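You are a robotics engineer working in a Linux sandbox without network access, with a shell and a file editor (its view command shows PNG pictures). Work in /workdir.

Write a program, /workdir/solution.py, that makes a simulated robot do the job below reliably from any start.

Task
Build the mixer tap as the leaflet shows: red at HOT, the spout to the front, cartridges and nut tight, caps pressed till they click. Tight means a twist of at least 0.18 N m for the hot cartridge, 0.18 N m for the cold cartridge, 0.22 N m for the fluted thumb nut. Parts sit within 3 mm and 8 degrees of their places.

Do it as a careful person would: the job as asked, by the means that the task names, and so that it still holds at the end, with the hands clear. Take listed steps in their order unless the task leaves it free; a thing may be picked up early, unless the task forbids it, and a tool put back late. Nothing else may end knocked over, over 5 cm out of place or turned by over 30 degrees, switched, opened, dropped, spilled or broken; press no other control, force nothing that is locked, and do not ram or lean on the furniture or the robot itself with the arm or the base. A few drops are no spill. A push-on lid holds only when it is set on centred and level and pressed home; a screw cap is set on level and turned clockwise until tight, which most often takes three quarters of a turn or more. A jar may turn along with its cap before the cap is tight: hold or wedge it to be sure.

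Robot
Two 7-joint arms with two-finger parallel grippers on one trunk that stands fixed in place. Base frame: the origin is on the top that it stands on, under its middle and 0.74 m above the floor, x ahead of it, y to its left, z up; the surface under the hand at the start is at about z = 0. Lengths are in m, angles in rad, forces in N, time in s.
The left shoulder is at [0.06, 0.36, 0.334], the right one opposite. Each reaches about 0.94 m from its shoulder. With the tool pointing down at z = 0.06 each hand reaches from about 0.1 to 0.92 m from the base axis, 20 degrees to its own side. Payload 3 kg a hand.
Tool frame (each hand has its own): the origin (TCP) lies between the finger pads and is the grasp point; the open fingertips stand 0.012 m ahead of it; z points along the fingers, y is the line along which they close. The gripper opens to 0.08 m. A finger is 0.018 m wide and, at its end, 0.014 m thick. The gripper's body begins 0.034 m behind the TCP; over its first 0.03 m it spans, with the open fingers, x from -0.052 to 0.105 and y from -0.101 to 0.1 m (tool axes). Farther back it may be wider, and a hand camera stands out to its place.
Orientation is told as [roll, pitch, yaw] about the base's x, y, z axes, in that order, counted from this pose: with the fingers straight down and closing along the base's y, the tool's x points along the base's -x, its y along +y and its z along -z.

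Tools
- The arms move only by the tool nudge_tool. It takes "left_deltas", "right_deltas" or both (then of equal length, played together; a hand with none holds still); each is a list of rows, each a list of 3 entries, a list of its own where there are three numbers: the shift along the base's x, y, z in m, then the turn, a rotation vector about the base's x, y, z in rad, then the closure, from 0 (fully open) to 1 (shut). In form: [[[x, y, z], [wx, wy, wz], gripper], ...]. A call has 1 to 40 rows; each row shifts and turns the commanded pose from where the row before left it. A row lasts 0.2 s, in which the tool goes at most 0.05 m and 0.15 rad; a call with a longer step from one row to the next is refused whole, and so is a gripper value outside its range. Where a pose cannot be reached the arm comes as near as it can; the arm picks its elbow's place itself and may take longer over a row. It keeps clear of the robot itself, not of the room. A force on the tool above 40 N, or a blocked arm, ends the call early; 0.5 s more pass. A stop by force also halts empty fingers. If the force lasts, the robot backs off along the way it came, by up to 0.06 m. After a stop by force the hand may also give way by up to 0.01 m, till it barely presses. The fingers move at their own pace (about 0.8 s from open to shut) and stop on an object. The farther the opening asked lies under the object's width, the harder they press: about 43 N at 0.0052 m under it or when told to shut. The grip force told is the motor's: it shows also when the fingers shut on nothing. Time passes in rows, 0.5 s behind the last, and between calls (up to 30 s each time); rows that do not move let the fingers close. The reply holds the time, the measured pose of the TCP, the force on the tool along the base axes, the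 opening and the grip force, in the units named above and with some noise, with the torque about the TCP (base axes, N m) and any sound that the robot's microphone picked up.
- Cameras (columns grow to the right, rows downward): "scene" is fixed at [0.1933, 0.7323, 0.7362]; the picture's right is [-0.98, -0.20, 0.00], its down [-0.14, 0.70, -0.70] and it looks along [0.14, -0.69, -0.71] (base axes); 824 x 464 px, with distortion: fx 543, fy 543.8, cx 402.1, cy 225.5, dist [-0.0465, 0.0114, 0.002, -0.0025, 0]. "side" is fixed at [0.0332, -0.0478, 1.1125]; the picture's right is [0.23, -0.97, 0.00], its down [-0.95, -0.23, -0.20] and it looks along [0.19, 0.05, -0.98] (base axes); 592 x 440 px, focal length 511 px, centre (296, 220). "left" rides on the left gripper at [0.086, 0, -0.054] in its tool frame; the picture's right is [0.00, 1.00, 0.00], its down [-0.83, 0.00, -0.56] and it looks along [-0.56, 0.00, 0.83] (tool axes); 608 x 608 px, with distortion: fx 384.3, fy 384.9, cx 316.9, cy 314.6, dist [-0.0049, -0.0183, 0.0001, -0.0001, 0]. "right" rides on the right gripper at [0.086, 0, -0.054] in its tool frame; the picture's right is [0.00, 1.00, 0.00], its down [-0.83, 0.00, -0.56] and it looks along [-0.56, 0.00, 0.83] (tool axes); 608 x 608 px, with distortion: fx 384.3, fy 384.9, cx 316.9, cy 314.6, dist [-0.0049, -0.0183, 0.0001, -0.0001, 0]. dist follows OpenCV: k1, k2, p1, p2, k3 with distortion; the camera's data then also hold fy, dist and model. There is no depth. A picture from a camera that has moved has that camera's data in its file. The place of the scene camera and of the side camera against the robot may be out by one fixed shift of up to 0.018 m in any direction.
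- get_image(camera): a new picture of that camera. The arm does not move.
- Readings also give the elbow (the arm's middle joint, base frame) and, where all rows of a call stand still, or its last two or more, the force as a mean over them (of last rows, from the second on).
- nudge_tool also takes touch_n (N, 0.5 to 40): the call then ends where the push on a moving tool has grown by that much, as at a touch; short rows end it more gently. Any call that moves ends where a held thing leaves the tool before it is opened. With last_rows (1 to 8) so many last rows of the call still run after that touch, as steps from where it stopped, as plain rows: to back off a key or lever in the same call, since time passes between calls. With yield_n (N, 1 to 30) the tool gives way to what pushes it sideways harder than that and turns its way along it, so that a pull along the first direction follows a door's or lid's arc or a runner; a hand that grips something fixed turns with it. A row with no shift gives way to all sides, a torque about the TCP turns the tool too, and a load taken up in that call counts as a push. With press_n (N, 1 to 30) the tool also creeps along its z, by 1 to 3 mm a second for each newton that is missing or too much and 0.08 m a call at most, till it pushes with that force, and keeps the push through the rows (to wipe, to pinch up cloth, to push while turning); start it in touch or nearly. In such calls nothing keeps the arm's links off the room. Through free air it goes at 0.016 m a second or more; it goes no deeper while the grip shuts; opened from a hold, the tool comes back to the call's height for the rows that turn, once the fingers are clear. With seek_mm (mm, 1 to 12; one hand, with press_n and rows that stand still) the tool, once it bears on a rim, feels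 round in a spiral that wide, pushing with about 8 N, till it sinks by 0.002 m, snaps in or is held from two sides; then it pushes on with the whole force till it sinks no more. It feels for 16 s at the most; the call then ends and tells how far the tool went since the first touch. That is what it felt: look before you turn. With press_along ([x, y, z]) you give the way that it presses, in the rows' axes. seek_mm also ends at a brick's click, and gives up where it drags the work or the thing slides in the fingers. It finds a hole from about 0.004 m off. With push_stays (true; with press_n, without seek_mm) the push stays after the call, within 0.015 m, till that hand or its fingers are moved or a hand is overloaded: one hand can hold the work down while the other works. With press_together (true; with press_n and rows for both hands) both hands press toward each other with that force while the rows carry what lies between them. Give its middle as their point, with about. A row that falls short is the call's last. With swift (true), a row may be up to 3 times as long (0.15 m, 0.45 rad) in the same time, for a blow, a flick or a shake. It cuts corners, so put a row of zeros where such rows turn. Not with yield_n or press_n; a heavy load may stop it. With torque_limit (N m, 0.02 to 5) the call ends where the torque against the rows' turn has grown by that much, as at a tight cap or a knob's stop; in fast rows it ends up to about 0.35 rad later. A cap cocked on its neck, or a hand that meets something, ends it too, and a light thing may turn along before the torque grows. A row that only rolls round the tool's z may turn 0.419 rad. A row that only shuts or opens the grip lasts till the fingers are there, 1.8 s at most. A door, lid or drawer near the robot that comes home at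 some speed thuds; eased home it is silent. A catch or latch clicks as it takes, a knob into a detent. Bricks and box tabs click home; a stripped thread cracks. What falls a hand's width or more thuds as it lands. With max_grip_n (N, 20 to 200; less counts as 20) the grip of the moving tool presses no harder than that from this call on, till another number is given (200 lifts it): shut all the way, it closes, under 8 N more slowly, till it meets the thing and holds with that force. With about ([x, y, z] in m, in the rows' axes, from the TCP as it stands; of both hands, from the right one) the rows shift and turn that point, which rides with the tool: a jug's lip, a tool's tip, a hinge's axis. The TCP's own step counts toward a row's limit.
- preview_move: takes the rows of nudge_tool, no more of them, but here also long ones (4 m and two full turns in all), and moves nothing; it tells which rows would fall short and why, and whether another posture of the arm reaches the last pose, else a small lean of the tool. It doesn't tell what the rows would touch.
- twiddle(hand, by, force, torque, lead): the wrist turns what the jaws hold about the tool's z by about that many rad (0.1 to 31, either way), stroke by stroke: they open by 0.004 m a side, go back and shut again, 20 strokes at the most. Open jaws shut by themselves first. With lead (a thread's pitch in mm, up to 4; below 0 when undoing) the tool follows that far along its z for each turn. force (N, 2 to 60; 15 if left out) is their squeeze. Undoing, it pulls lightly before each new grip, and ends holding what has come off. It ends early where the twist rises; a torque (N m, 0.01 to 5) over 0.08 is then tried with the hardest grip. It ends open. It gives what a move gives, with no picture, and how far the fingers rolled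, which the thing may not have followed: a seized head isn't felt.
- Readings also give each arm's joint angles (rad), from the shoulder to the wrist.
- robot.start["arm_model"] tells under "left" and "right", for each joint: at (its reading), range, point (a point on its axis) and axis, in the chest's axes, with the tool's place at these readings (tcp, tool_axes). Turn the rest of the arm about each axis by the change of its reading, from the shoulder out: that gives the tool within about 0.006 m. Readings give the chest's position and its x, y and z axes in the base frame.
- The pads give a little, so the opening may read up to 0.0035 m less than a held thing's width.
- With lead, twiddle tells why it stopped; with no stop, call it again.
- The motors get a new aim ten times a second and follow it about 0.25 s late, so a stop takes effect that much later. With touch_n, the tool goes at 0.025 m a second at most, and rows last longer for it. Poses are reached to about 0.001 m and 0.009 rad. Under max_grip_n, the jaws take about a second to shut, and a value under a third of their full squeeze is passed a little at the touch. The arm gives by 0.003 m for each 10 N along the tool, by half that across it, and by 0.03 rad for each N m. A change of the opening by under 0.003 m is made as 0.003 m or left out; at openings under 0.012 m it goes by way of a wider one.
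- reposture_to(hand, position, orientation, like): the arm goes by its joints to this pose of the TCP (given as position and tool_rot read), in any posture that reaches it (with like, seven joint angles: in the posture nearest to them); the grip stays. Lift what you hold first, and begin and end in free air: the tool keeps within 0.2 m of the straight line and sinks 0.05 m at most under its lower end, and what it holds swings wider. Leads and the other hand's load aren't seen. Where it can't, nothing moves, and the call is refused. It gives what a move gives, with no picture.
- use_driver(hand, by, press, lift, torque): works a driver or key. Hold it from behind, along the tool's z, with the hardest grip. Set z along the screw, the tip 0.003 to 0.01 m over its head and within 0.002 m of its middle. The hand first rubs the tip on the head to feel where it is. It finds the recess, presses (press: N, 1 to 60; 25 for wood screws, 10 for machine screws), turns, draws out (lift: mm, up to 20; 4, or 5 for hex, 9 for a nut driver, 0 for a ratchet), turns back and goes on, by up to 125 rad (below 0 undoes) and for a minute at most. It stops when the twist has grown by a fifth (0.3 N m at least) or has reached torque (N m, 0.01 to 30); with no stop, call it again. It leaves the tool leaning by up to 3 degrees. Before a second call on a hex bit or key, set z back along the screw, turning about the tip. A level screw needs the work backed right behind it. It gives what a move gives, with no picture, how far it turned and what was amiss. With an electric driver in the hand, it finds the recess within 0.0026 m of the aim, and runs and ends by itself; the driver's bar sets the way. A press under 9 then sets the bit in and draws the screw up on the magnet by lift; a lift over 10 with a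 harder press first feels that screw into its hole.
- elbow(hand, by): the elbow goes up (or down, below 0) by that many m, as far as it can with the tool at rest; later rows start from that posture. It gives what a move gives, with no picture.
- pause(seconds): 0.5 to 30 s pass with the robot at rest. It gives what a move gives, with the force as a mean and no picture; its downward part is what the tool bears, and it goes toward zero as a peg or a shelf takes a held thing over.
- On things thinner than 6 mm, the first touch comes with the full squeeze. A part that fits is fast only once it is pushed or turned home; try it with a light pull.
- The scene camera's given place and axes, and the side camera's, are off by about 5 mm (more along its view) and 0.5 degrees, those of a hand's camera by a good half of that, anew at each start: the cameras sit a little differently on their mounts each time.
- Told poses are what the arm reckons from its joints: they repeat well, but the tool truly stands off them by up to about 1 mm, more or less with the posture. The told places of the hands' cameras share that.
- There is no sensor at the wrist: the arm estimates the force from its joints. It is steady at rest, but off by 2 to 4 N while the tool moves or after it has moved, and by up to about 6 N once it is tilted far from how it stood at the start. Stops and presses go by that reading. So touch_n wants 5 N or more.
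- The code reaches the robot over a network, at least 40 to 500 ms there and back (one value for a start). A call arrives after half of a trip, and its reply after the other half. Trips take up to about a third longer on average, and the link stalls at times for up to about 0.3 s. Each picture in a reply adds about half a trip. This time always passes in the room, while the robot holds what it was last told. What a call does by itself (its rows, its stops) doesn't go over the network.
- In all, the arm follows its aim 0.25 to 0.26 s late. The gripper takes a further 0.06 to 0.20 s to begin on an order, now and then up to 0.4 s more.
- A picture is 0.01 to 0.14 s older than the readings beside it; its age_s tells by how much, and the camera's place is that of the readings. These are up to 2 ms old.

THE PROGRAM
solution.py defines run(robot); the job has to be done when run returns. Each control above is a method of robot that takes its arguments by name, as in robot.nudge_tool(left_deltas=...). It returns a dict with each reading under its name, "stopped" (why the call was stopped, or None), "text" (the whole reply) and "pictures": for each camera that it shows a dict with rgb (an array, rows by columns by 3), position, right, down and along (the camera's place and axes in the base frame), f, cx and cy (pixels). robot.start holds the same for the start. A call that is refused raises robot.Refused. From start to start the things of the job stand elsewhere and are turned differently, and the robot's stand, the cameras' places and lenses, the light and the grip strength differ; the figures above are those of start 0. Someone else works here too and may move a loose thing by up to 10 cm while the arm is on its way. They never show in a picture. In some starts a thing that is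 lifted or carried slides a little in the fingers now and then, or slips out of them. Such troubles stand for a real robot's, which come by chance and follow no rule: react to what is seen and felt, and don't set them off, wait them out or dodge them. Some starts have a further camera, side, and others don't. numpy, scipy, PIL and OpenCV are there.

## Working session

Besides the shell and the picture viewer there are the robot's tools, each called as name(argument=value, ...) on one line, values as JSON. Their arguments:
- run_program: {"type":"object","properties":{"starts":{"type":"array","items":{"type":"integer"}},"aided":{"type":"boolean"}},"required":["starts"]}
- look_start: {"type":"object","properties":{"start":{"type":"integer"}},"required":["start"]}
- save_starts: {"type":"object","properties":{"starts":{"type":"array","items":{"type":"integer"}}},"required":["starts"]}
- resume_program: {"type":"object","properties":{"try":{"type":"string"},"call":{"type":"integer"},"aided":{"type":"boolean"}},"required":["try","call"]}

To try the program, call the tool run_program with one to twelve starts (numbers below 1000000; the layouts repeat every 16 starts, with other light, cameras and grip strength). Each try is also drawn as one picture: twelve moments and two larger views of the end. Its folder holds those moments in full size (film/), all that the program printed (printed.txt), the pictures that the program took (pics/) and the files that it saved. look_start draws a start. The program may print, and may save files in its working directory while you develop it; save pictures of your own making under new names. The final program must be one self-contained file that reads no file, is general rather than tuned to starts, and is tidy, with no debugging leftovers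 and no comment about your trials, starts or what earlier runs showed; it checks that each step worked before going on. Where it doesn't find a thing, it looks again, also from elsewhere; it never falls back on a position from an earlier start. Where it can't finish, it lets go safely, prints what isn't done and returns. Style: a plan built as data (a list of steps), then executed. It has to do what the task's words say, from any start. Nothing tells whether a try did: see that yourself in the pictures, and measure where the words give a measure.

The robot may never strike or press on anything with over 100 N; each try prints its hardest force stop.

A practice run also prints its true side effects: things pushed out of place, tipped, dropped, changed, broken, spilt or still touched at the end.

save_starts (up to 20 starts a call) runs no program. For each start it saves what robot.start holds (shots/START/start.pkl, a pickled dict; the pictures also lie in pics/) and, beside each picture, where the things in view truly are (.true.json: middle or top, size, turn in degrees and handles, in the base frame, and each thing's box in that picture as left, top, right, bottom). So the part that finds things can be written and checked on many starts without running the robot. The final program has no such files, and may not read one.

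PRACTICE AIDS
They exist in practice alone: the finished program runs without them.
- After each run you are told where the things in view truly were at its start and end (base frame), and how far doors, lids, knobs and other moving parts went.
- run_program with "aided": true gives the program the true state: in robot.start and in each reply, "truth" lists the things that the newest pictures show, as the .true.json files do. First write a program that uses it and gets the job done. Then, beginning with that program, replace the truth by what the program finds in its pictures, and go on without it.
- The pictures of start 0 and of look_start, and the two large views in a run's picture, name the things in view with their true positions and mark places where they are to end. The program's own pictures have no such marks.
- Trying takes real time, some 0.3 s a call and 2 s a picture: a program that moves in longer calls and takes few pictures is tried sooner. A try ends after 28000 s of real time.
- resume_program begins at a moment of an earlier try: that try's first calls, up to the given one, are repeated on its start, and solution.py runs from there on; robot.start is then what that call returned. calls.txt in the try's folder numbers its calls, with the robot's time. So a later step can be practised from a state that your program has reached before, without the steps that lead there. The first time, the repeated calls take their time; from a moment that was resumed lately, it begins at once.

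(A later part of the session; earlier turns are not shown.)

```bash
cd /workdir; wc -l src/*; cat src/00_head.py src/50_arm.py
```

```text
    63 src/00_head.py
   164 src/10_geom.py
   230 src/20_view.py
   250 src/30_parts.py
    69 src/35_edges.py
   139 src/37_fallen.py
   159 src/40_room.py
   111 src/45_sift.py
   310 src/50_arm.py
   214 src/60_grasp.py
   381 src/70_job.py
   174 src/75_steps.py
    48 src/80_plan.py
  2312 total
"""Builds the mixer tap on its board, part by part, in the leaflet's order."""
import re
from collections import Counter
from contextlib import suppress
from copy import copy
from dataclasses import dataclass, field, replace
from functools import cached_property, lru_cache
from itertools import chain, islice, product, takewhile
from typing import Callable

import cv2
import numpy as np
from numpy.linalg import norm
from scipy.ndimage import maximum_filter
from scipy.optimize import least_squares
from scipy.spatial.transform import Rotation

MM = 0.001
UP = np.array([0.0, 0.0, 1.0])
FINGERS_DOWN = np.diag([-1.0, 1.0, -1.0])

# The robot
JOINT_MARGINS = np.array([0.3, 0.3, 0.3, 0.15, 0.3, 0.2, 0.4])
LINK_RADIUS = 0.065
FULL_OPENING = 0.08
CAMERA_AT = np.array([0.086, 0.0, -0.054])
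CAMERA_ALONG = np.array([-0.5625, 0.0, 0.8268])
TRAVEL_HEIGHT = 0.16
LOOK_HEIGHT = 0.055
CARRY_GAP = 0.012
NEAR_FALL, FAR_FALL = 0.06, 0.22  # how far from where it fell a part is looked for
LEANS = (0, 0.2, 0.35, 0.5, 0.65, 0.8, 0.95)
STEEP_LEANS = (-0.55, -0.45, -0.35, -0.2, *LEANS, 1.05, 1.15)
STRAIGHT_DOWN = (0.5, 0.35, 0.65, 0.8, 0.2, 0.95)  # leans of the hand for looking, the best first
SLANTING = (0.05, 0.2, 0.35, 0.5)

# The board, in its own frame: x away from the robot, y toward HOT
LABEL_AT = (-39 * MM, 78 * MM, 14.1 * MM)
LABEL_HALF = (6.95 * MM, 21.93 * MM)
SEATS = {'hot': (0.0, 78 * MM), 'cold': (0.0, -78 * MM), 'middle': (0.0, 0.0)}
SEAT_PROFILES = {'hot': ((15, 45.4), (10.8, 50.4)), 'cold': ((15, 45.4), (10.8, 50.4)),
                 'middle': ((17, 40), (8.8, 82), (4, 93.6))}  # radius and top of each step, in mm
BOARD_STRIPS = ((-38, -123.5, -38, 123.5, 11, 14), (44, -123.5, 44, 123.5, 11, 14), (3, -89.5, 3, 89.5, 45, 14),
                (-38, -123.5, 44, -123.5, 11, 14), (-38, 123.5, 44, 123.5, 11, 14), (0, -84, 0, 84, 30, 24),
                (-18, 0, -18, 102, 12, 24), (18, 0, 18, 102, 12, 24))  # two ends, radius and top, in mm
BOARD_HALF = (55 * MM, 136 * MM)
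RACK_TOP = 16 * MM
LEAFLET_SLOPE = np.radians(60)
LEAFLET_TOP = 0.275


class Trouble(Exception):
    """A step did not go as it should; it may be tried again."""


class Dropped(Trouble):
    """A part has left the hand."""


class Unseated(Trouble):
    """The part that the step before has set on a seat has to be set there anew."""


# ---------------------------------------------------------------- the arms

class Link:
    """The robot, with its latest readings and the sounds it has heard."""

    def __init__(self, robot):
        self.robot = robot
        self.readings = robot.start
        self.sounds = []

    def call(self, name, **arguments):
        try:
            reply = getattr(self.robot, name)(**arguments)
        except self.robot.Refused as refusal:
            raise Trouble(f'{name} was refused: {refusal}') from refusal
        if 'left_position' in reply:
            self.readings = reply
            self.sounds += [line for line in reply['text'].splitlines() if line.startswith('heard')]
        return reply


class Arm:
    """One arm: where it is told to be, what it holds, and its moves."""

    def __init__(self, link, room, side):
        start = link.robot.start
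        self.link, self.room, self.side = link, room, side
        self.chain = Chain(start['arm_model'][side], np.array(start['chest position']), start['chest axes'])
        self.other = None
        self.mount = np.zeros(6)
        self.board = None
        self.hold = None
        self.way = None
        self.rests = {}
        self.opening = FULL_OPENING
        self.take_measured_pose()

    def read(self, name):
        return np.array(self.link.readings[f'{self.side}_{name}'])

    def measured_axes(self):
        return Rotation.from_euler('xyz', self.read('tool_rot')).as_matrix() @ FINGERS_DOWN

    def take_measured_pose(self):
        _, lean, yaw = self.read('tool_rot')
        self.pose = Pose(self.read('position'), yaw, lean)
        self.axes = self.measured_axes()

    def foot_height(self):
        return self.hold.foot_at(self.read('position'), self.measured_axes())[2]

    def bearing_to(self, xy):
        return bearing(xy[:2] - self.chain.shoulder[:2])

    # -- what is clear

    def gap_to_robot(self, hand, links, other_joints):
        """The least distance from the fixed parts of the robot, its shoulders and its other arm."""
        trunk = trunk_posts(self.room.shoulders)
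        tcp, axes, _, _ = self.other.chain.forward(other_joints)
        others = np.vstack([self.other.chain.links(other_joints),
                            tcp + np.array([[0, 0.05, -0.05], [0, -0.05, -0.05]]) @ axes.T])
        return np.min([
            gap_to_posts(hand, trunk),
            gap_to_posts(links[..., 6:, :], trunk[:2]) - LINK_RADIUS,
            norm(hand[..., None, :] - links[..., None, :5, :], axis=-1).min((-1, -2)) - LINK_RADIUS,
            norm(hand[..., None, :] - others, axis=-1).min((-1, -2)) - LINK_RADIUS - 0.025,
            norm(links[..., None, :] - others, axis=-1).min((-1, -2)) - 2 * LINK_RADIUS - 0.025], 0)

    def gap_of_wrist(self, joints):
        """For each posture, how far the wrist keeps above the table and from the things on it."""
        wrist = self.chain.links(joints)[..., -6:-1, :]
        return np.minimum(gap_to_posts(wrist, self.room.posts()), wrist[..., 2].min(-1)) - LINK_RADIUS

    def gaps(self, joints, other_joints=None):
        """For each posture, how far the arm and its load keep from the room and from the robot."""
        tcp, axes, _, _ = self.chain.forward(joints)
        surface = np.vstack([hand_surface(0.06, 0.022)] + ([self.hold.surface] if self.hold else []))
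        hand = surface @ axes.swapaxes(-1, -2) + tcp[..., None, :]
        links = self.chain.links(joints)
        room = np.min([self.room.gap(hand), hand[..., 2].min(-1), self.gap_of_wrist(joints),
                       self.room.gap_to_furniture(links[..., 3:, :]) - LINK_RADIUS], 0)
        return room, self.gap_to_robot(hand, links, self.other.read('joint angles') if other_joints is None else other_joints)

    def posture(self, pose):
        """The easiest posture with the elbow up that reaches a pose, and its strain; (None, inf) without one."""
        joints = self.chain.inverse(pose)
        if len(joints):
            links = self.chain.links(joints)
            free = (links[:, 7, 2] > 0.38) & (abs(joints[:, 2]) < 0.8) & (abs(joints[:, 4]) < 1.5)
            free &= self.room.gap_to_furniture(links[:, 3:]) > LINK_RADIUS + 0.01
            strain = np.where(free, self.chain.strain(joints), np.inf)
            if strain.min() < 6:
                return joints[strain.argmin()], strain.min()
        return None, np.inf

    # -- straight moves

    def row(self, shift=(0, 0, 0), spin=(0, 0, 0)):
        return [[float(v) for v in shift], [float(v) for v in spin], float(1 - self.opening / FULL_OPENING)]

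    def rows(self, start, axes, goal, step):
        shift, spin = difference(start, axes, goal)
        count = int(max(1, np.ceil(norm(shift) / step), np.ceil(norm(spin) / 0.14)))
        return [self.row(shift / count, spin / count)] * count

    def nudge(self, rows, **options):
        return self.move('nudge_tool', **{f'{self.side}_deltas': rows}, **options)

    def move(self, name, **arguments):
        """Makes one call that moves this arm, and notes where a stop has left it."""
        reply = self.link.call(name, **arguments)
        if 'now the measured one' in reply['text']:
            self.take_measured_pose()
        if self.hold and (self.read('grip_force') < 8 or self.read('width') < self.hold.narrowest()):
            self.take_measured_pose()
            name, self.hold, self.room.fell_near = self.hold.kind.name, None, self.pose.at
            raise Dropped(f'the {name} slipped out of the {self.side} hand')
        return reply

    def can_glide(self, *poses):
        starts = [(self.pose.at, self.axes)] + [(pose.at, pose.axes) for pose in poses]
        rows = [self.row(*difference(*start, goal)) for start, goal in zip(starts, poses)]
        return 'fall short' not in self.link.call('preview_move', **{f'{self.side}_deltas': rows})['text']

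    def glide(self, goal, step=0.04, **options):
        """Goes to a pose in a straight line. False where a touch or a limit ended the move early."""
        start = self.pose
        way = goal.at - start.at
        rows = self.rows(start.at, self.axes, goal, max(step, norm(way) / 39))
        reply = self.nudge(rows, **options)
        if "on the row's line" in reply['text']:
            share = (self.read('position') - start.at) @ way / (way @ way)
            self.pose = Pose(start.at + share * way, start.yaw + share * wrap(goal.yaw - start.yaw),
                             start.lean + share * (goal.lean - start.lean))
        elif reply['stopped'] or 'out of reach' in reply['text']:
            self.take_measured_pose()
            return False
        else:
            self.pose = goal
        self.axes = self.pose.axes
        return self.pose is goal

    def feel(self, goal, force=6, step=3 * MM):
        """Goes gently to a pose until it meets that force. True where it got there."""
        return self.glide(goal, step, touch_n=force)

    def set_opening(self, opening, grip=200):
        if opening != self.opening:
            self.opening = opening
            self.nudge([self.row()], max_grip_n=grip)

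    def leave(self):
        """Goes up into free air, by the way that it came down if it is still on it."""
        way, self.way = self.way, None
        if way:
            self.glide(self.pose.level(max(self.pose.at[2], min(way.gate.at[2], way.pose.at[2] + LOOK_HEIGHT))), 0.02)
            self.glide(replace(way.gate, yaw=self.pose.yaw, lean=self.pose.lean))
        elif self.pose.at[2] < TRAVEL_HEIGHT - 2 * MM:
            self.glide(self.pose.level(TRAVEL_HEIGHT), 0.02)

    # -- carrying

    def low_ways(self, goal):
        """Chains of poses to over a goal, each only as high as the hand and its load need; the lowest first."""
        here, line, spin = self.pose, (goal.at - self.pose.at)[:2], wrap(goal.yaw - self.pose.yaw)
        surface = np.vstack([hand_surface(round(float(self.read('width')), 2), 0.013), self.hold.surface])
        ways = []
        for bow, spin in product((0, -0.06, 0.06, -0.13, 0.13), (spin, spin - 2 * np.pi * np.sign(spin))):
            shares = np.linspace(0, 1, int(np.clip(max((norm(line) + abs(bow)) / 0.015, abs(spin) / 0.12), 6, 36)))
            xy = here.at[:2] + np.outer(shares, line) + np.outer(np.sin(np.pi * shares ** 1.5), bow * heading(bearing(line) + np.pi / 2))
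            yaws, leans = here.yaw + shares * spin, here.lean + shares * (goal.lean - here.lean)
            points = surface @ attitude(yaws, leans).swapaxes(1, 2) + np.c_[xy, 0 * shares][:, None]
            needed = maximum_filter(CARRY_GAP - self.room.heights_over(points, CARRY_GAP), 3)
            covered = np.r_[0, np.cumsum(norm(np.diff(xy, axis=0), axis=1))] + 0.05 * abs(spin) * shares
            z = np.max(needed - 2 * abs(covered - covered[:, None]), 1)
            z[0], z[-1] = max(z[0], here.at[2]), max(z[-1], goal.at[2])
            ways.append((z.mean() * covered[-1], [Pose(*entry) for entry in zip(np.c_[xy, z], yaws, leans)]))
        return [poses for _, poses in sorted(ways, key=lambda way: way[0])]

    def can_follow(self, poses):
        """Whether the arm can follow a chain of poses with ease, clear of the robot and the furniture."""
        postures, strains = zip(*(self.posture(poses[i]) for i in np.linspace(0, len(poses) - 1, 9).astype(int)))
        if max(strains) > min(6, max(2, strains[0] + 0.7, strains[-1] + 0.7)):
            return False
        postures = np.array(postures)
        if abs(np.diff(postures, axis=0)).max() > 1.3:
            return False
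        between = np.linspace(postures[:-1], postures[1:], 4, axis=1).reshape(-1, 7)
        hands = np.array([hand_surface(0.06, 0.022) @ pose.axes.T + pose.at for pose in poses])
        return all(gap.min() > min(0.015, gap[0] - MM, gap[-1] - MM)
                   for gap in (self.gaps(between)[1], self.room.gap_to_furniture(hands)))

    def carry(self, *goals):
        """Carries the load slowly and low to a pose, from which the arm reaches the further ones. False without a move."""
        for poses in islice(filter(self.can_follow, self.low_ways(goals[0])), 3):
            if self.can_glide(*poses, *goals):
                starts = [(self.pose.at, self.axes)] + [(pose.at, pose.axes) for pose in poses]
                rows = [row for start, pose in zip(starts, poses + [goals[0]]) for row in self.rows(*start, pose, 0.02)]
                self.way = None
                for first in range(0, len(rows), 40):
                    reply = self.nudge(rows[first:first + 40])
                    if reply['stopped'] or 'out of reach' in reply['text']:
                        self.take_measured_pose()
                        if 'left the tool' in reply['text']:  # it only gave in the grip, and is still held
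                            return self.carry(*goals)
                        raise Trouble(f'the {self.side} arm was stopped on its way')
                self.pose, self.axes = goals[0], goals[0].axes
                return True
        return False

    # -- moves through free air

    def routes(self, goal):
        """Lists of poses that end at the goal, the more direct ones first."""
        here = self.pose
        middle = Pose((here.at + goal.at) / 2, here.yaw + wrap(goal.yaw - here.yaw) / 2, (here.lean + goal.lean) / 2)
        yield [goal]
        for rise in (0.03, 0.1):
            yield [middle.moved(rise * UP), goal]
        outward = self.bearing_to(middle.at)
        ahead = Pose(point(self.chain.shoulder[:2] + 0.42 * heading(outward), 0.32), outward)
        high_here, high_goal = (pose.level(max(pose.at[2], 0.32)) for pose in (here, goal))
        yield from ([ahead, goal], [high_here, high_goal, goal], [high_here, ahead, goal], [ahead, high_goal, goal],
                    [high_here, ahead, high_goal, goal], [self.rest_pose(), goal])

    def checked(self, route):
        """The postures along a route if it is clear all the way, else None."""
        postures = [self.read('joint angles')] + [self.posture(pose)[0] for pose in route]
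        if any(joints is None for joints in postures):
            return None
        for start, end in zip(postures, postures[1:]):
            for gap, wanted in zip(self.gaps(np.linspace(start, end, 25)), (0.015, 0.025)):
                if gap.min() < min(wanted, gap[0] - MM, gap[-1] - MM):
                    return None
        return postures[1:]

    def travel(self, goal):
        """Goes through free air to a pose, by the first route that is clear and that the arm accepts."""
        for attempt in range(4):
            for route in list(self.routes(goal))[attempt:]:
                postures = self.checked(route)
                if postures and all(self.swing(*leg) for leg in zip(route, postures)):
                    return
                if postures:
                    break
        raise Trouble(f'the {self.side} arm finds no clear way')

    def swing(self, pose, joints):
        """Goes to a pose by the joints, or in a straight line where the arm refuses that. False without a move."""
        try:
            reply = self.move('reposture_to', hand=self.side, position=pose.at.tolist(), like=joints.tolist(),
                              orientation=[0.0, float(pose.lean), float(wrap(pose.yaw))])
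        except Dropped:
            raise
        except Trouble:
            near = abs(joints - self.read('joint angles')).max() < 1.2
            return near and self.can_glide(pose) and self.glide(pose)
        if reply['stopped']:
            raise Trouble(f'the {self.side} arm was stopped on its way')
        self.pose, self.axes = pose, pose.axes
        return True

    def rest_pose(self):
        """High up, and turned away from the other arm as far as there is room."""
        shoulder = self.chain.shoulder
        room = min(abs(side - shoulder[1]) for side in self.room.sides if side * shoulder[1] > 0)
        yaw = np.sign(shoulder[1]) * np.arcsin(np.clip((room - 0.2) / 0.38, 0, 0.7))
        return Pose(shoulder + point(0.38 * heading(yaw), 0.32), yaw)

    def resting_joints(self):
        pose = self.rest_pose()
        if pose.yaw not in self.rests:
            self.rests[pose.yaw] = self.posture(pose)[0]
        return self.rests[pose.yaw]

    def rest(self):
        if norm(self.pose.at - self.rest_pose().at) > 0.02:
            self.travel(self.rest_pose())

    # -- looking

    def look(self):
        picture = self.link.call('get_image', camera=self.side)['pictures'][self.side]
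        return View(picture, self.mount, float(self.read('width')))

    def viewpoint(self, target, distance, turns, leans):
        """The easiest of these attitudes from which the camera can be aimed at a point, or None."""
        best, least = None, np.inf
        for rank, (yaw, lean) in enumerate(grid(self.bearing_to(target) + np.array(turns), leans)):
            if 0.15 * rank < least:
                pose = Pose(target - attitude(yaw, lean) @ (CAMERA_AT + distance * CAMERA_ALONG), yaw, lean)
                joints, strain = self.posture(pose)
                if strain + 0.15 * rank < least and min(self.gaps(joints)) > 0.025:
                    best, least = pose, strain + 0.15 * rank
        return best

    def look_at(self, target, distance, yaw=0.0, leans=STRAIGHT_DOWN):
        """A list with one view of a point, or an empty one where the camera cannot be brought there."""
        self.other.rest()
        pose = self.viewpoint(target, distance, yaw + np.array([0, -0.3, 0.3, -0.7, 0.7]), leans)
        if pose is None:
            return []
        try:
            self.travel(pose)
        except Trouble:
            return []
        return [self.look()]
```

```bash
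cd /workdir; cat src/60_grasp.py src/40_room.py
```

```text
# ---------------------------------------------------------------- choosing how to take and to set down

@dataclass(frozen=True)
class Hold:
    """How a part sits between the jaws."""
    kind: Kind
    foot: np.ndarray    # in the tool frame
    lean: float         # the lean of the tool at which the part is upright, or as nearly so as it can be set down
    twist: float        # the part's yaw less the tool's
    across: float       # its size between the jaws
    surface: np.ndarray  # points on it, in the tool frame
    loose: bool = False  # only good for putting it aside
    fallen: Fallen = None  # a part that is not held upright, in the tool frame

    def pose(self, foot, yaw):
        """The pose of the tool that has the part upright at this place with this yaw."""
        return Pose(foot - attitude(yaw - self.twist, self.lean) @ self.foot, yaw - self.twist, self.lean)

    def foot_at(self, tcp, axes):
        return tcp + axes @ self.foot

    def openings(self):
        return [min(0.078, self.across + 2 * clear * MM) for clear in (10, 4)]

    def narrowest(self):
        return 0.6 * min(self.across, (self.kind.squashed or self.kind.width) * MM)

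    def fits(self, width):
        """Whether the jaws are as far apart as they should be in this hold."""
        if self.loose:
            return self.narrowest() < width < self.across + 4 * MM
        kind = self.kind
        return (kind.squashed or kind.width) - 3 < width / MM < kind.width + (4.5 if kind.flats else 3)


def upright_holds(part, loose):
    """The ways to take an upright part, each as a cost, a pose and a hold; those with the fingers straight down first."""
    kind = part.kind
    by_spokes, between_spokes = kind.limbs > 1 and loose, kind.limbs > 1 and not loose
    count = 4 if kind.limbs and not loose else kind.flats or (12 if kind.limbs == 1 else 24)
    across = 62 * MM if by_spokes else 2 * kind.radius * MM
    for lean in LEANS:
        sine, cosine = np.sin(lean), np.cos(lean)
        tips = max(kind.tips, 1.8 - part.foot[2] / MM)
        if kind.height < 6 and tips > kind.tips and 0 < lean < (np.inf if kind.squashed and not loose else 0.6):
            continue  # the fingertips' edges would slant up over so thin a ring, and their corners push a soft one aside
        if between_spokes and lean:
            if lean < 0.5:
                continue  # the fingertips would wedge on a spoke; leaned farther, their corners fit between two
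            tips = 5.5
        foot = -MM * np.array([max(0, 12 * sine - 9 * cosine), 0, tips + 12 * cosine + 9 * sine]) @ attitude(0, lean)
        for twist in (np.arange(count) + 0.5 * (kind.limbs and not by_spokes)) * 2 * np.pi / count:
            hold = Hold(kind, foot, lean, twist, across, kind.footprint(twist) @ attitude(0, lean) + foot, by_spokes)
            yield 2.5 * lean, hold.pose(part.foot, part.yaw), hold


def contact_points(part, jaws):
    """The points at which jaws that close along this line meet a part, and its size between them."""
    kind = part.kind
    points = np.vstack([MM * (radius * circle(48) + z * UP) for radius, low, high in (kind.drum, *kind.brass)
                        for z in np.linspace(low, high, 8)]) @ part.axes.T + part.foot
    along = points @ jaws
    touching = (along > along.max() - 0.5 * MM) | (along < along.min() + 0.5 * MM)
    return points[touching], 62 * MM if kind.limbs > 1 else np.ptp(along)


def set_down(part, pose, across, righting):
    """The hold in which a fallen part, taken at this pose, comes nearest to upright on the table; and the tilt it keeps."""
    held = part.moved(-pose.at @ pose.axes, pose.axes.T)
    surface, axes = held.foot + part.kind.hull() @ held.axes.T, held.axes
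    hand = hand_surface(0.06, 0.022)
    best = None
    for lean in [pose.lean] + righting * list(np.arange(STEEP_LEANS[0], STEEP_LEANS[-1] + 0.01, 0.05)):
        turned = attitude(0, lean)
        lowest = (surface @ turned[2]).min()
        tilt = np.arccos(np.clip(turned[2] @ axes[:, 2], -1, 1))
        if best is None or (tilt < best[1] - 0.04 and (hand @ turned[2]).min() > lowest - 2 * MM):
            foot = point(turned @ held.middle, lowest) @ turned
            best = Hold(part.kind, foot, lean, bearing(turned @ axes[:, 0]), across, surface, True, held), tilt
    return best


def fallen_grasp(part, room, yaw, lean):
    """The best place for the jaws on a fallen part at one attitude: its cost, the pose and the size between the jaws."""
    axes = attitude(yaw, lean)
    contacts, across = contact_points(part, axes[:, 1])
    hand = hand_surface(round(min(0.078, across + 0.008), 3), 0.012) @ axes.T
    places = part.middle + grid(span(0.024, 1.5 * MM), [0], span(0.024, 1.5 * MM)) @ axes.T
    x, _, z = np.moveaxis((contacts - places[:, None]) @ axes, -1, 0)
    covered = np.mean((abs(x) < 8 * MM) & (abs(z - MM) < 10 * MM), 1)
    costs = 2 * (1 - covered / covered.max()) + 20 * norm(places - part.middle - 3 * MM * part.axes[:, 2], axis=1)
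    possible = (covered > 0.25 * covered.max()) & (places[:, 2] + hand[:, 2].min() > 1.2 * MM)
    order = np.flatnonzero(possible)[np.argsort(costs[possible])]
    for some in np.split(order, range(12, len(order), 12)) if len(order) else ():
        gaps = room.gap(hand + places[some, None])
        if gaps.max() > MM:
            costs = costs[some] + np.where(gaps > MM, np.clip(1 - gaps / (4 * MM), 0, 1), np.inf)
            return costs.min(), Pose(places[some[costs.argmin()]], yaw, lean), across
    return None


def fallen_holds(part, room):
    """The ways to take a fallen part, the best first: across its axis, so that leaning the hand stands it up; or anyhow."""
    steps = np.arange(24)
    across_axis = steps % (4 if part.tilt < 0.2 else 12) == 0
    yaws = bearing(part.axes[:, 2]) + steps * np.pi / 12
    for righting, attitudes in ((True, grid(yaws[across_axis], STEEP_LEANS)), (False, grid(yaws[~across_axis], LEANS))):
        found = []
        for cost, pose, across in filter(None, (fallen_grasp(part, room, *some) for some in attitudes)):
            hold, tilt = set_down(part, pose, across, righting)
            cost += 8 * max(0, tilt - 0.05) + 5 * (tilt > 1.73) if righting else 10 + 50 * across
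            found.append((cost + 0.5 * abs(pose.lean) + 0.3 * abs(hold.lean), pose, hold))
        yield from sorted(found, key=lambda entry: entry[0])


def passed_round(part):
    """What the open jaws need not be checked against, since they pass round it."""
    return [] if part.kind.limbs or isinstance(part, Fallen) else [part]


@dataclass(frozen=True)
class Approach:
    """A way down to a pose: the arm, the pose, the place in free air from which it comes, and the jaws' opening."""
    arm: Arm
    pose: Pose
    gate: Pose
    opening: float
    joints: np.ndarray
    cost: float


def approach(arm, pose, openings, without=(), above=0.0):
    """The way straight down to a pose from at least that far above it, or None where there is none."""
    if hand_at(pose, openings[0])[:, 2].min() < 0.8 * MM:
        return None
    for penalty, opening in enumerate(openings):
        gap = arm.room.gap(hand_at(pose, opening), without)
        if gap > 3 * MM:
            break
    joints, strain = arm.posture(pose) if gap > 0.8 * MM else (None, 0)
    if joints is None:
        return None
    resting = arm.other.resting_joints()
    robot_gap = arm.gaps(joints, resting)[1]
    if robot_gap < -0.01 or arm.gap_of_wrist(joints) < 0:
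        return None
    for out, behind in ((0, arm), (0.04, arm), (0.04, arm.other), (0.08, arm), (0.08, arm.other)):
        gate = pose.level(max(TRAVEL_HEIGHT, pose.at[2] + above)).moved(point(out * heading(behind.bearing_to(pose.at)), 0))
        high, high_strain = arm.posture(gate)
        if high is not None and abs(high - joints).max() < 1 and min(arm.gaps(high, resting)) > 0.018:
            tight = np.clip(1 - gap / 0.006, 0, 1) + 3 * np.clip(1 - robot_gap / 0.03, 0, 2)
            return Approach(arm, pose, gate, opening, joints, (strain + high_strain) / 2 + tight + 0.3 * penalty + 10 * out)
    return None


@dataclass(frozen=True)
class Goal:
    """Where a part is to go. Heights are those of its foot."""
    spot: Callable      # its place on the table or the board, as a given arm finds it
    entry: float        # the top of what it has to pass over
    caught: float       # the highest at which it may be let go
    home: float
    yaws: np.ndarray
    push: float = 0     # the force that it needs to stay

    def foot(self, arm, z):
        return point(self.spot(arm), z)


def cheapest(approaches, extra):
    """The approach with the least cost, with an extra cost added to each; or None."""
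    return min(filter(None, approaches), key=lambda way: way.cost + extra(way), default=None)


def delivery(arm, hold, goal, refused):
    """The best way to bring a held part to its goal, as low as the hand can go; or None."""
    for z in np.linspace(goal.home, goal.caught - 0.7 * MM, 4):
        poses = [hold.pose(goal.foot(arm, z), yaw) for yaw in goal.yaws]
        best = cheapest((approach(arm, pose, hold.openings()[1:], above=goal.entry + 0.025 - z)
                         for pose in poses if not like_any(arm, pose, refused)),
                        lambda way: 0.1 * abs(way.joints[6] - arm.read('joint angles')[6]))
        if best:
            return replace(best, cost=best.cost + 0.3 * (z - goal.home) / (goal.caught - goal.home))
    return None


def like_any(arm, pose, refused):
    return any(old.arm is arm and norm(old.pose.at - pose.at) < 0.02 and abs(old.pose.lean - pose.lean) < 0.1
               and abs(wrap(old.pose.yaw - pose.yaw)) < 0.4 for old in refused)


def choose_grasp(arms, part, goal, refused):
    """The best approach and hold by which a part can be taken and, if there is a goal, brought to it."""
    @lru_cache(None)
    def delivery_cost(arm, lean, twist):
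        found = delivery(arm, replace(hold, twist=twist), goal, refused)
        return found.cost if found else np.inf

    best, least = (None, None), np.inf
    period = part.kind.limbs and 2 * np.pi / part.kind.limbs
    holds = fallen_holds(part, arms[0].room) if isinstance(part, Fallen) else upright_holds(part, loose=goal is None)
    for own_cost, pose, hold in takewhile(lambda entry: entry[0] < least, holds):
        for switching, arm in enumerate(arms):
            cost = own_cost + 0.4 * switching
            if cost < least and not like_any(arm, pose, refused):
                found = approach(arm, pose, hold.openings(), passed_round(part))
                if found and cost + found.cost < least:
                    twist = round(wrap(hold.twist, period), 3) if period else 0
                    cost += found.cost + (delivery_cost(arm, hold.lean, twist) if goal else 0)
                    if cost < least:
                        best, least = (found, hold), cost
    return best


# ---------------------------------------------------------------- keeping clear

def finger_boxes(opening):
    """Boxes (x, x, y, y, z, z in the tool frame) that enclose the two fingers."""
    sections = ((9, 14, -10, 12), (11, 24, -20, -10), (12, 34, -34, -20))
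    return [(-half * MM, half * MM, *sorted((side * opening / 2, side * (opening / 2 + thick * MM))),
             back * MM, front * MM) for side in (1, -1) for half, thick, back, front in sections]


HAND_BOXES = MM * np.array([
    (-21, 21, -101, 101, -50, -34), (-30, 30, -101, 101, -100, -48), (-52, -20, -30, 30, -110, -55),
    (70, 106, -25, 25, -95, -38), (20, 80, -12, 12, -110, -60), (-46, 46, -46, 46, -165, -100)])


def box_surface(box, spacing):
    lines = [np.linspace(low, high, int(np.ceil((high - low) / spacing)) + 1) for low, high in np.reshape(box, (3, 2))]
    points = grid(*lines)
    return points[np.any((points == points[0]) | (points == points[-1]), 1)]


@lru_cache(None)
def hand_surface(opening, spacing):
    """Points on the outside of the hand, in the tool frame."""
    boxes = [(box, 0.7 * spacing) for box in finger_boxes(opening)] + [(HAND_BOXES[0], spacing)]
    boxes += [(box, 1.6 * spacing) for box in HAND_BOXES[1:]]
    return np.vstack([box_surface(*box) for box in boxes])


def hand_at(pose, opening):
    return hand_surface(round(opening, 3), 6 * MM) @ pose.axes.T + pose.at


def post(xy, radius, top, end=None):
    """An upright solid on the table, round or drawn out to a second point, as one row of numbers."""
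    return [*xy[:2], *(xy if end is None else end)[:2], radius, top]


def offsets_from_posts(points, posts):
    """How far points (..., n, 3) lie beside and above each of some solids (m, 6)."""
    posts = np.reshape(posts, (-1, 6))
    way = posts[:, 2:4] - posts[:, :2]
    dx, dy = points[..., :1] - posts[:, 0], points[..., 1:2] - posts[:, 1]
    share = np.clip((dx * way[:, 0] + dy * way[:, 1]) / (np.sum(way ** 2, 1) + 1e-12), 0, 1)
    return np.hypot(dx - share * way[:, 0], dy - share * way[:, 1]) - posts[:, 4], points[..., 2:] - posts[:, 5]


def gap_to_posts(points, posts):
    """The least distance between points and solids; below 0 where they overlap."""
    aside, above = offsets_from_posts(points, posts)
    return np.where((aside > 0) & (above > 0), np.hypot(aside, above), np.maximum(aside, above)).min((-1, -2), initial=1)


def trunk_posts(shoulders):
    """The parts of the robot that stand fixed on the table: the pole, its mount and the arms' feet."""
    posts = [post((-0.01, 0), 0.035, 2.0), post((-0.04, 0), 0.05, 0.1, (0.002, 0))]
    for x, y, _ in shoulders:
        posts += [post((x, y), 0.075, 0.3), post((x, y), 0.09, 0.125), post((x, y), 0.1, 0.07, (x - 0.1, y))]
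    return posts


@dataclass
class Room:
    """What is known of the table and of everything on it."""
    sides: tuple
    leaflet: np.ndarray
    shoulders: list = field(default_factory=list)
    board: Board = None
    parts: list = field(default_factory=list)
    racks: list = field(default_factory=list)
    fitted: dict = field(default_factory=dict)
    mirages: list = field(default_factory=list)
    doubtful: list = field(default_factory=list)
    lost_near: np.ndarray = None
    fell_near: np.ndarray = None

    def settle_round(self, board):
        self.board = board
        self.sides = (min(board.xy[1] - 0.7, -0.5), max(board.xy[1] + 0.7, 0.5))
        self.leaflet = board.xy + [[0.13, -0.6], [0.13, 0.6]]

    def posts(self, without=()):
        things = self.parts + self.racks + list(self.fitted.values())
        return [solid for thing in things + [self.board] * bool(self.board) if thing not in without for solid in thing.posts()]

    def discounted(self, views, kind, share):
        """Views in which to look for a part of this kind: known things count by that share, its like not at all."""
        things = self.parts + list(self.fitted.values())
        labels = [post(ends[0], LABEL_HALF[0] + MM, LABEL_AT[2], ends[1]) for ends in
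                  (self.board.place(np.multiply(LABEL_AT, [1, side, 1]) + [[0, -0.018, 0], [0, 0.018, 0]]) for side in (1, -1))]
        chrome = [solid for solid in self.board.posts() if solid[5] > LABEL_AT[2]]
        known = labels + chrome + [solid for thing in things + self.mirages for solid in thing.posts()]
        like = [solid for thing in things if thing.kind is kind for solid in thing.posts()]
        return [view.veiled(known, share).veiled(like, 0) for view in views]

    def gap_to_furniture(self, points):
        """The least distance of points from the walls and from the leaflet on its stand."""
        x, y, z = np.moveaxis(points, -1, 0)
        walls = np.minimum(np.minimum(y - self.sides[0], self.sides[1] - y), 0.83 - x)
        length = norm(self.leaflet[1] - self.leaflet[0])
        way, (dx, dy) = (self.leaflet[1] - self.leaflet[0]) / length, np.moveaxis(points[..., :2] - self.leaflet[0], -1, 0)
        along, before = dx * way[0] + dy * way[1], dy * way[0] - dx * way[1]
        face = (before - 0.004) * np.sin(LEAFLET_SLOPE) + z * np.cos(LEAFLET_SLOPE)
        beside = np.maximum(-along, along - length) - 0.01
        return np.minimum(walls, np.maximum(np.maximum(face, beside), z - LEAFLET_TOP)).min(-1)

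    def gap(self, points, without=()):
        posts = np.reshape(self.posts(without), (-1, 6))
        low, high = (f(points.reshape(-1, 3), 0) for f in (np.min, np.max))
        beside = np.maximum(np.minimum(posts[:, :2], posts[:, 2:4]) - high[:2], low[:2] - np.maximum(posts[:, :2], posts[:, 2:4]))
        near = (beside.max(1) - posts[:, 4] < 0.04) & (posts[:, 5] > low[2] - 0.04)
        return np.minimum(np.minimum(gap_to_posts(points, posts[near]), self.gap_to_furniture(points)), 0.04)

    def heights_over(self, points, margin):
        """For sets of points (k, n, 3), how far each set is above the table and the things within a margin of it."""
        posts = np.array(self.posts())
        near = offsets_from_posts(points.mean(1), posts)[0] < 0.18
        offsets = (offsets_from_posts(some, posts[which]) for some, which in zip(points, near))
        return np.minimum([above[aside < margin].min(initial=1) for aside, above in offsets], points[..., 2].min(1))

    def open_table(self, area):
        """Where in an area the bare table lies, off the board, the leaflet and the robot."""
        points = area.points(0.0)[..., None, :]
        on_board = abs((points[..., 0, :] - point(self.board.xy, 0)) @ turn(UP, self.board.yaw))[..., :2] < BOARD_HALF
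        return (~on_board.all(-1) & (self.gap_to_furniture(points) > 0) & (points[..., 0, 0] > -0.03)
                & (gap_to_posts(points, trunk_posts(self.shoulders)) > -0.01))

    def take_stock(self, views, area, wanted):
        """Adds the wanted parts that the views show in an area, and finds the racks there anew."""
        coarse = Area(area.xy.mean((0, 1)), np.ptp(area.xy, (0, 1)) / 2, 3 * MM)
        covered = face_map(views, coarse, KINDS['flange'], 0.0)[1].astype(np.float32)
        racks = find_racks(views, coarse, self.open_table(coarse))
        if len(racks) < 2:
            racks += [old for old in self.racks if coarse.value_at(covered, old.xy) < 0.5
                      and all(norm(old.xy - new.xy) > 0.12 for new in racks)]
        self.racks = racks
        allowed, found = self.open_table(area), []
        for kind in (kind for kind in wanted if len(self.of_kind(kind)) < wanted[kind]):
            found += candidates(views, area, kind, 0.0, allowed)
            if kind.racked:
                found += [part for part in candidates(views, area, kind, kind.racked * MM, allowed)
                          if any(rack.holds(part.foot) for rack in racks)]
        for part in sorted(found, key=self.likelihood, reverse=True):
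            taken = any(norm((part.foot - other.foot)[:2]) < (part.kind.radius + other.kind.radius - 5) * MM
                        for other in self.parts + [seen for seen in self.mirages if seen.kind is part.kind])
            if self.likelihood(part) > 0.72 and not taken and len(self.of_kind(part.kind)) < wanted[part.kind]:
                part.yaw += sum(rack.yaw for rack in racks if rack.holds(part.foot))
                self.parts.append(part)

    def likelihood(self, part):
        """A find's score, weighed by where it lies and by how much of the part was checked."""
        on_rack = gap_to_posts(part.foot[None] * [1, 1, 0], [s for rack in self.racks for s in rack.posts()]) < 0
        if part.foot[2] > 0:
            return part.score + 0.15
        return 0.0 if on_rack else part.score + 0.12 * bool(part.kind.limbs) - 0.1 * bool(part.kind.racked)

    def of_kind(self, kind):
        return [part for part in self.parts if part.kind is kind]
```

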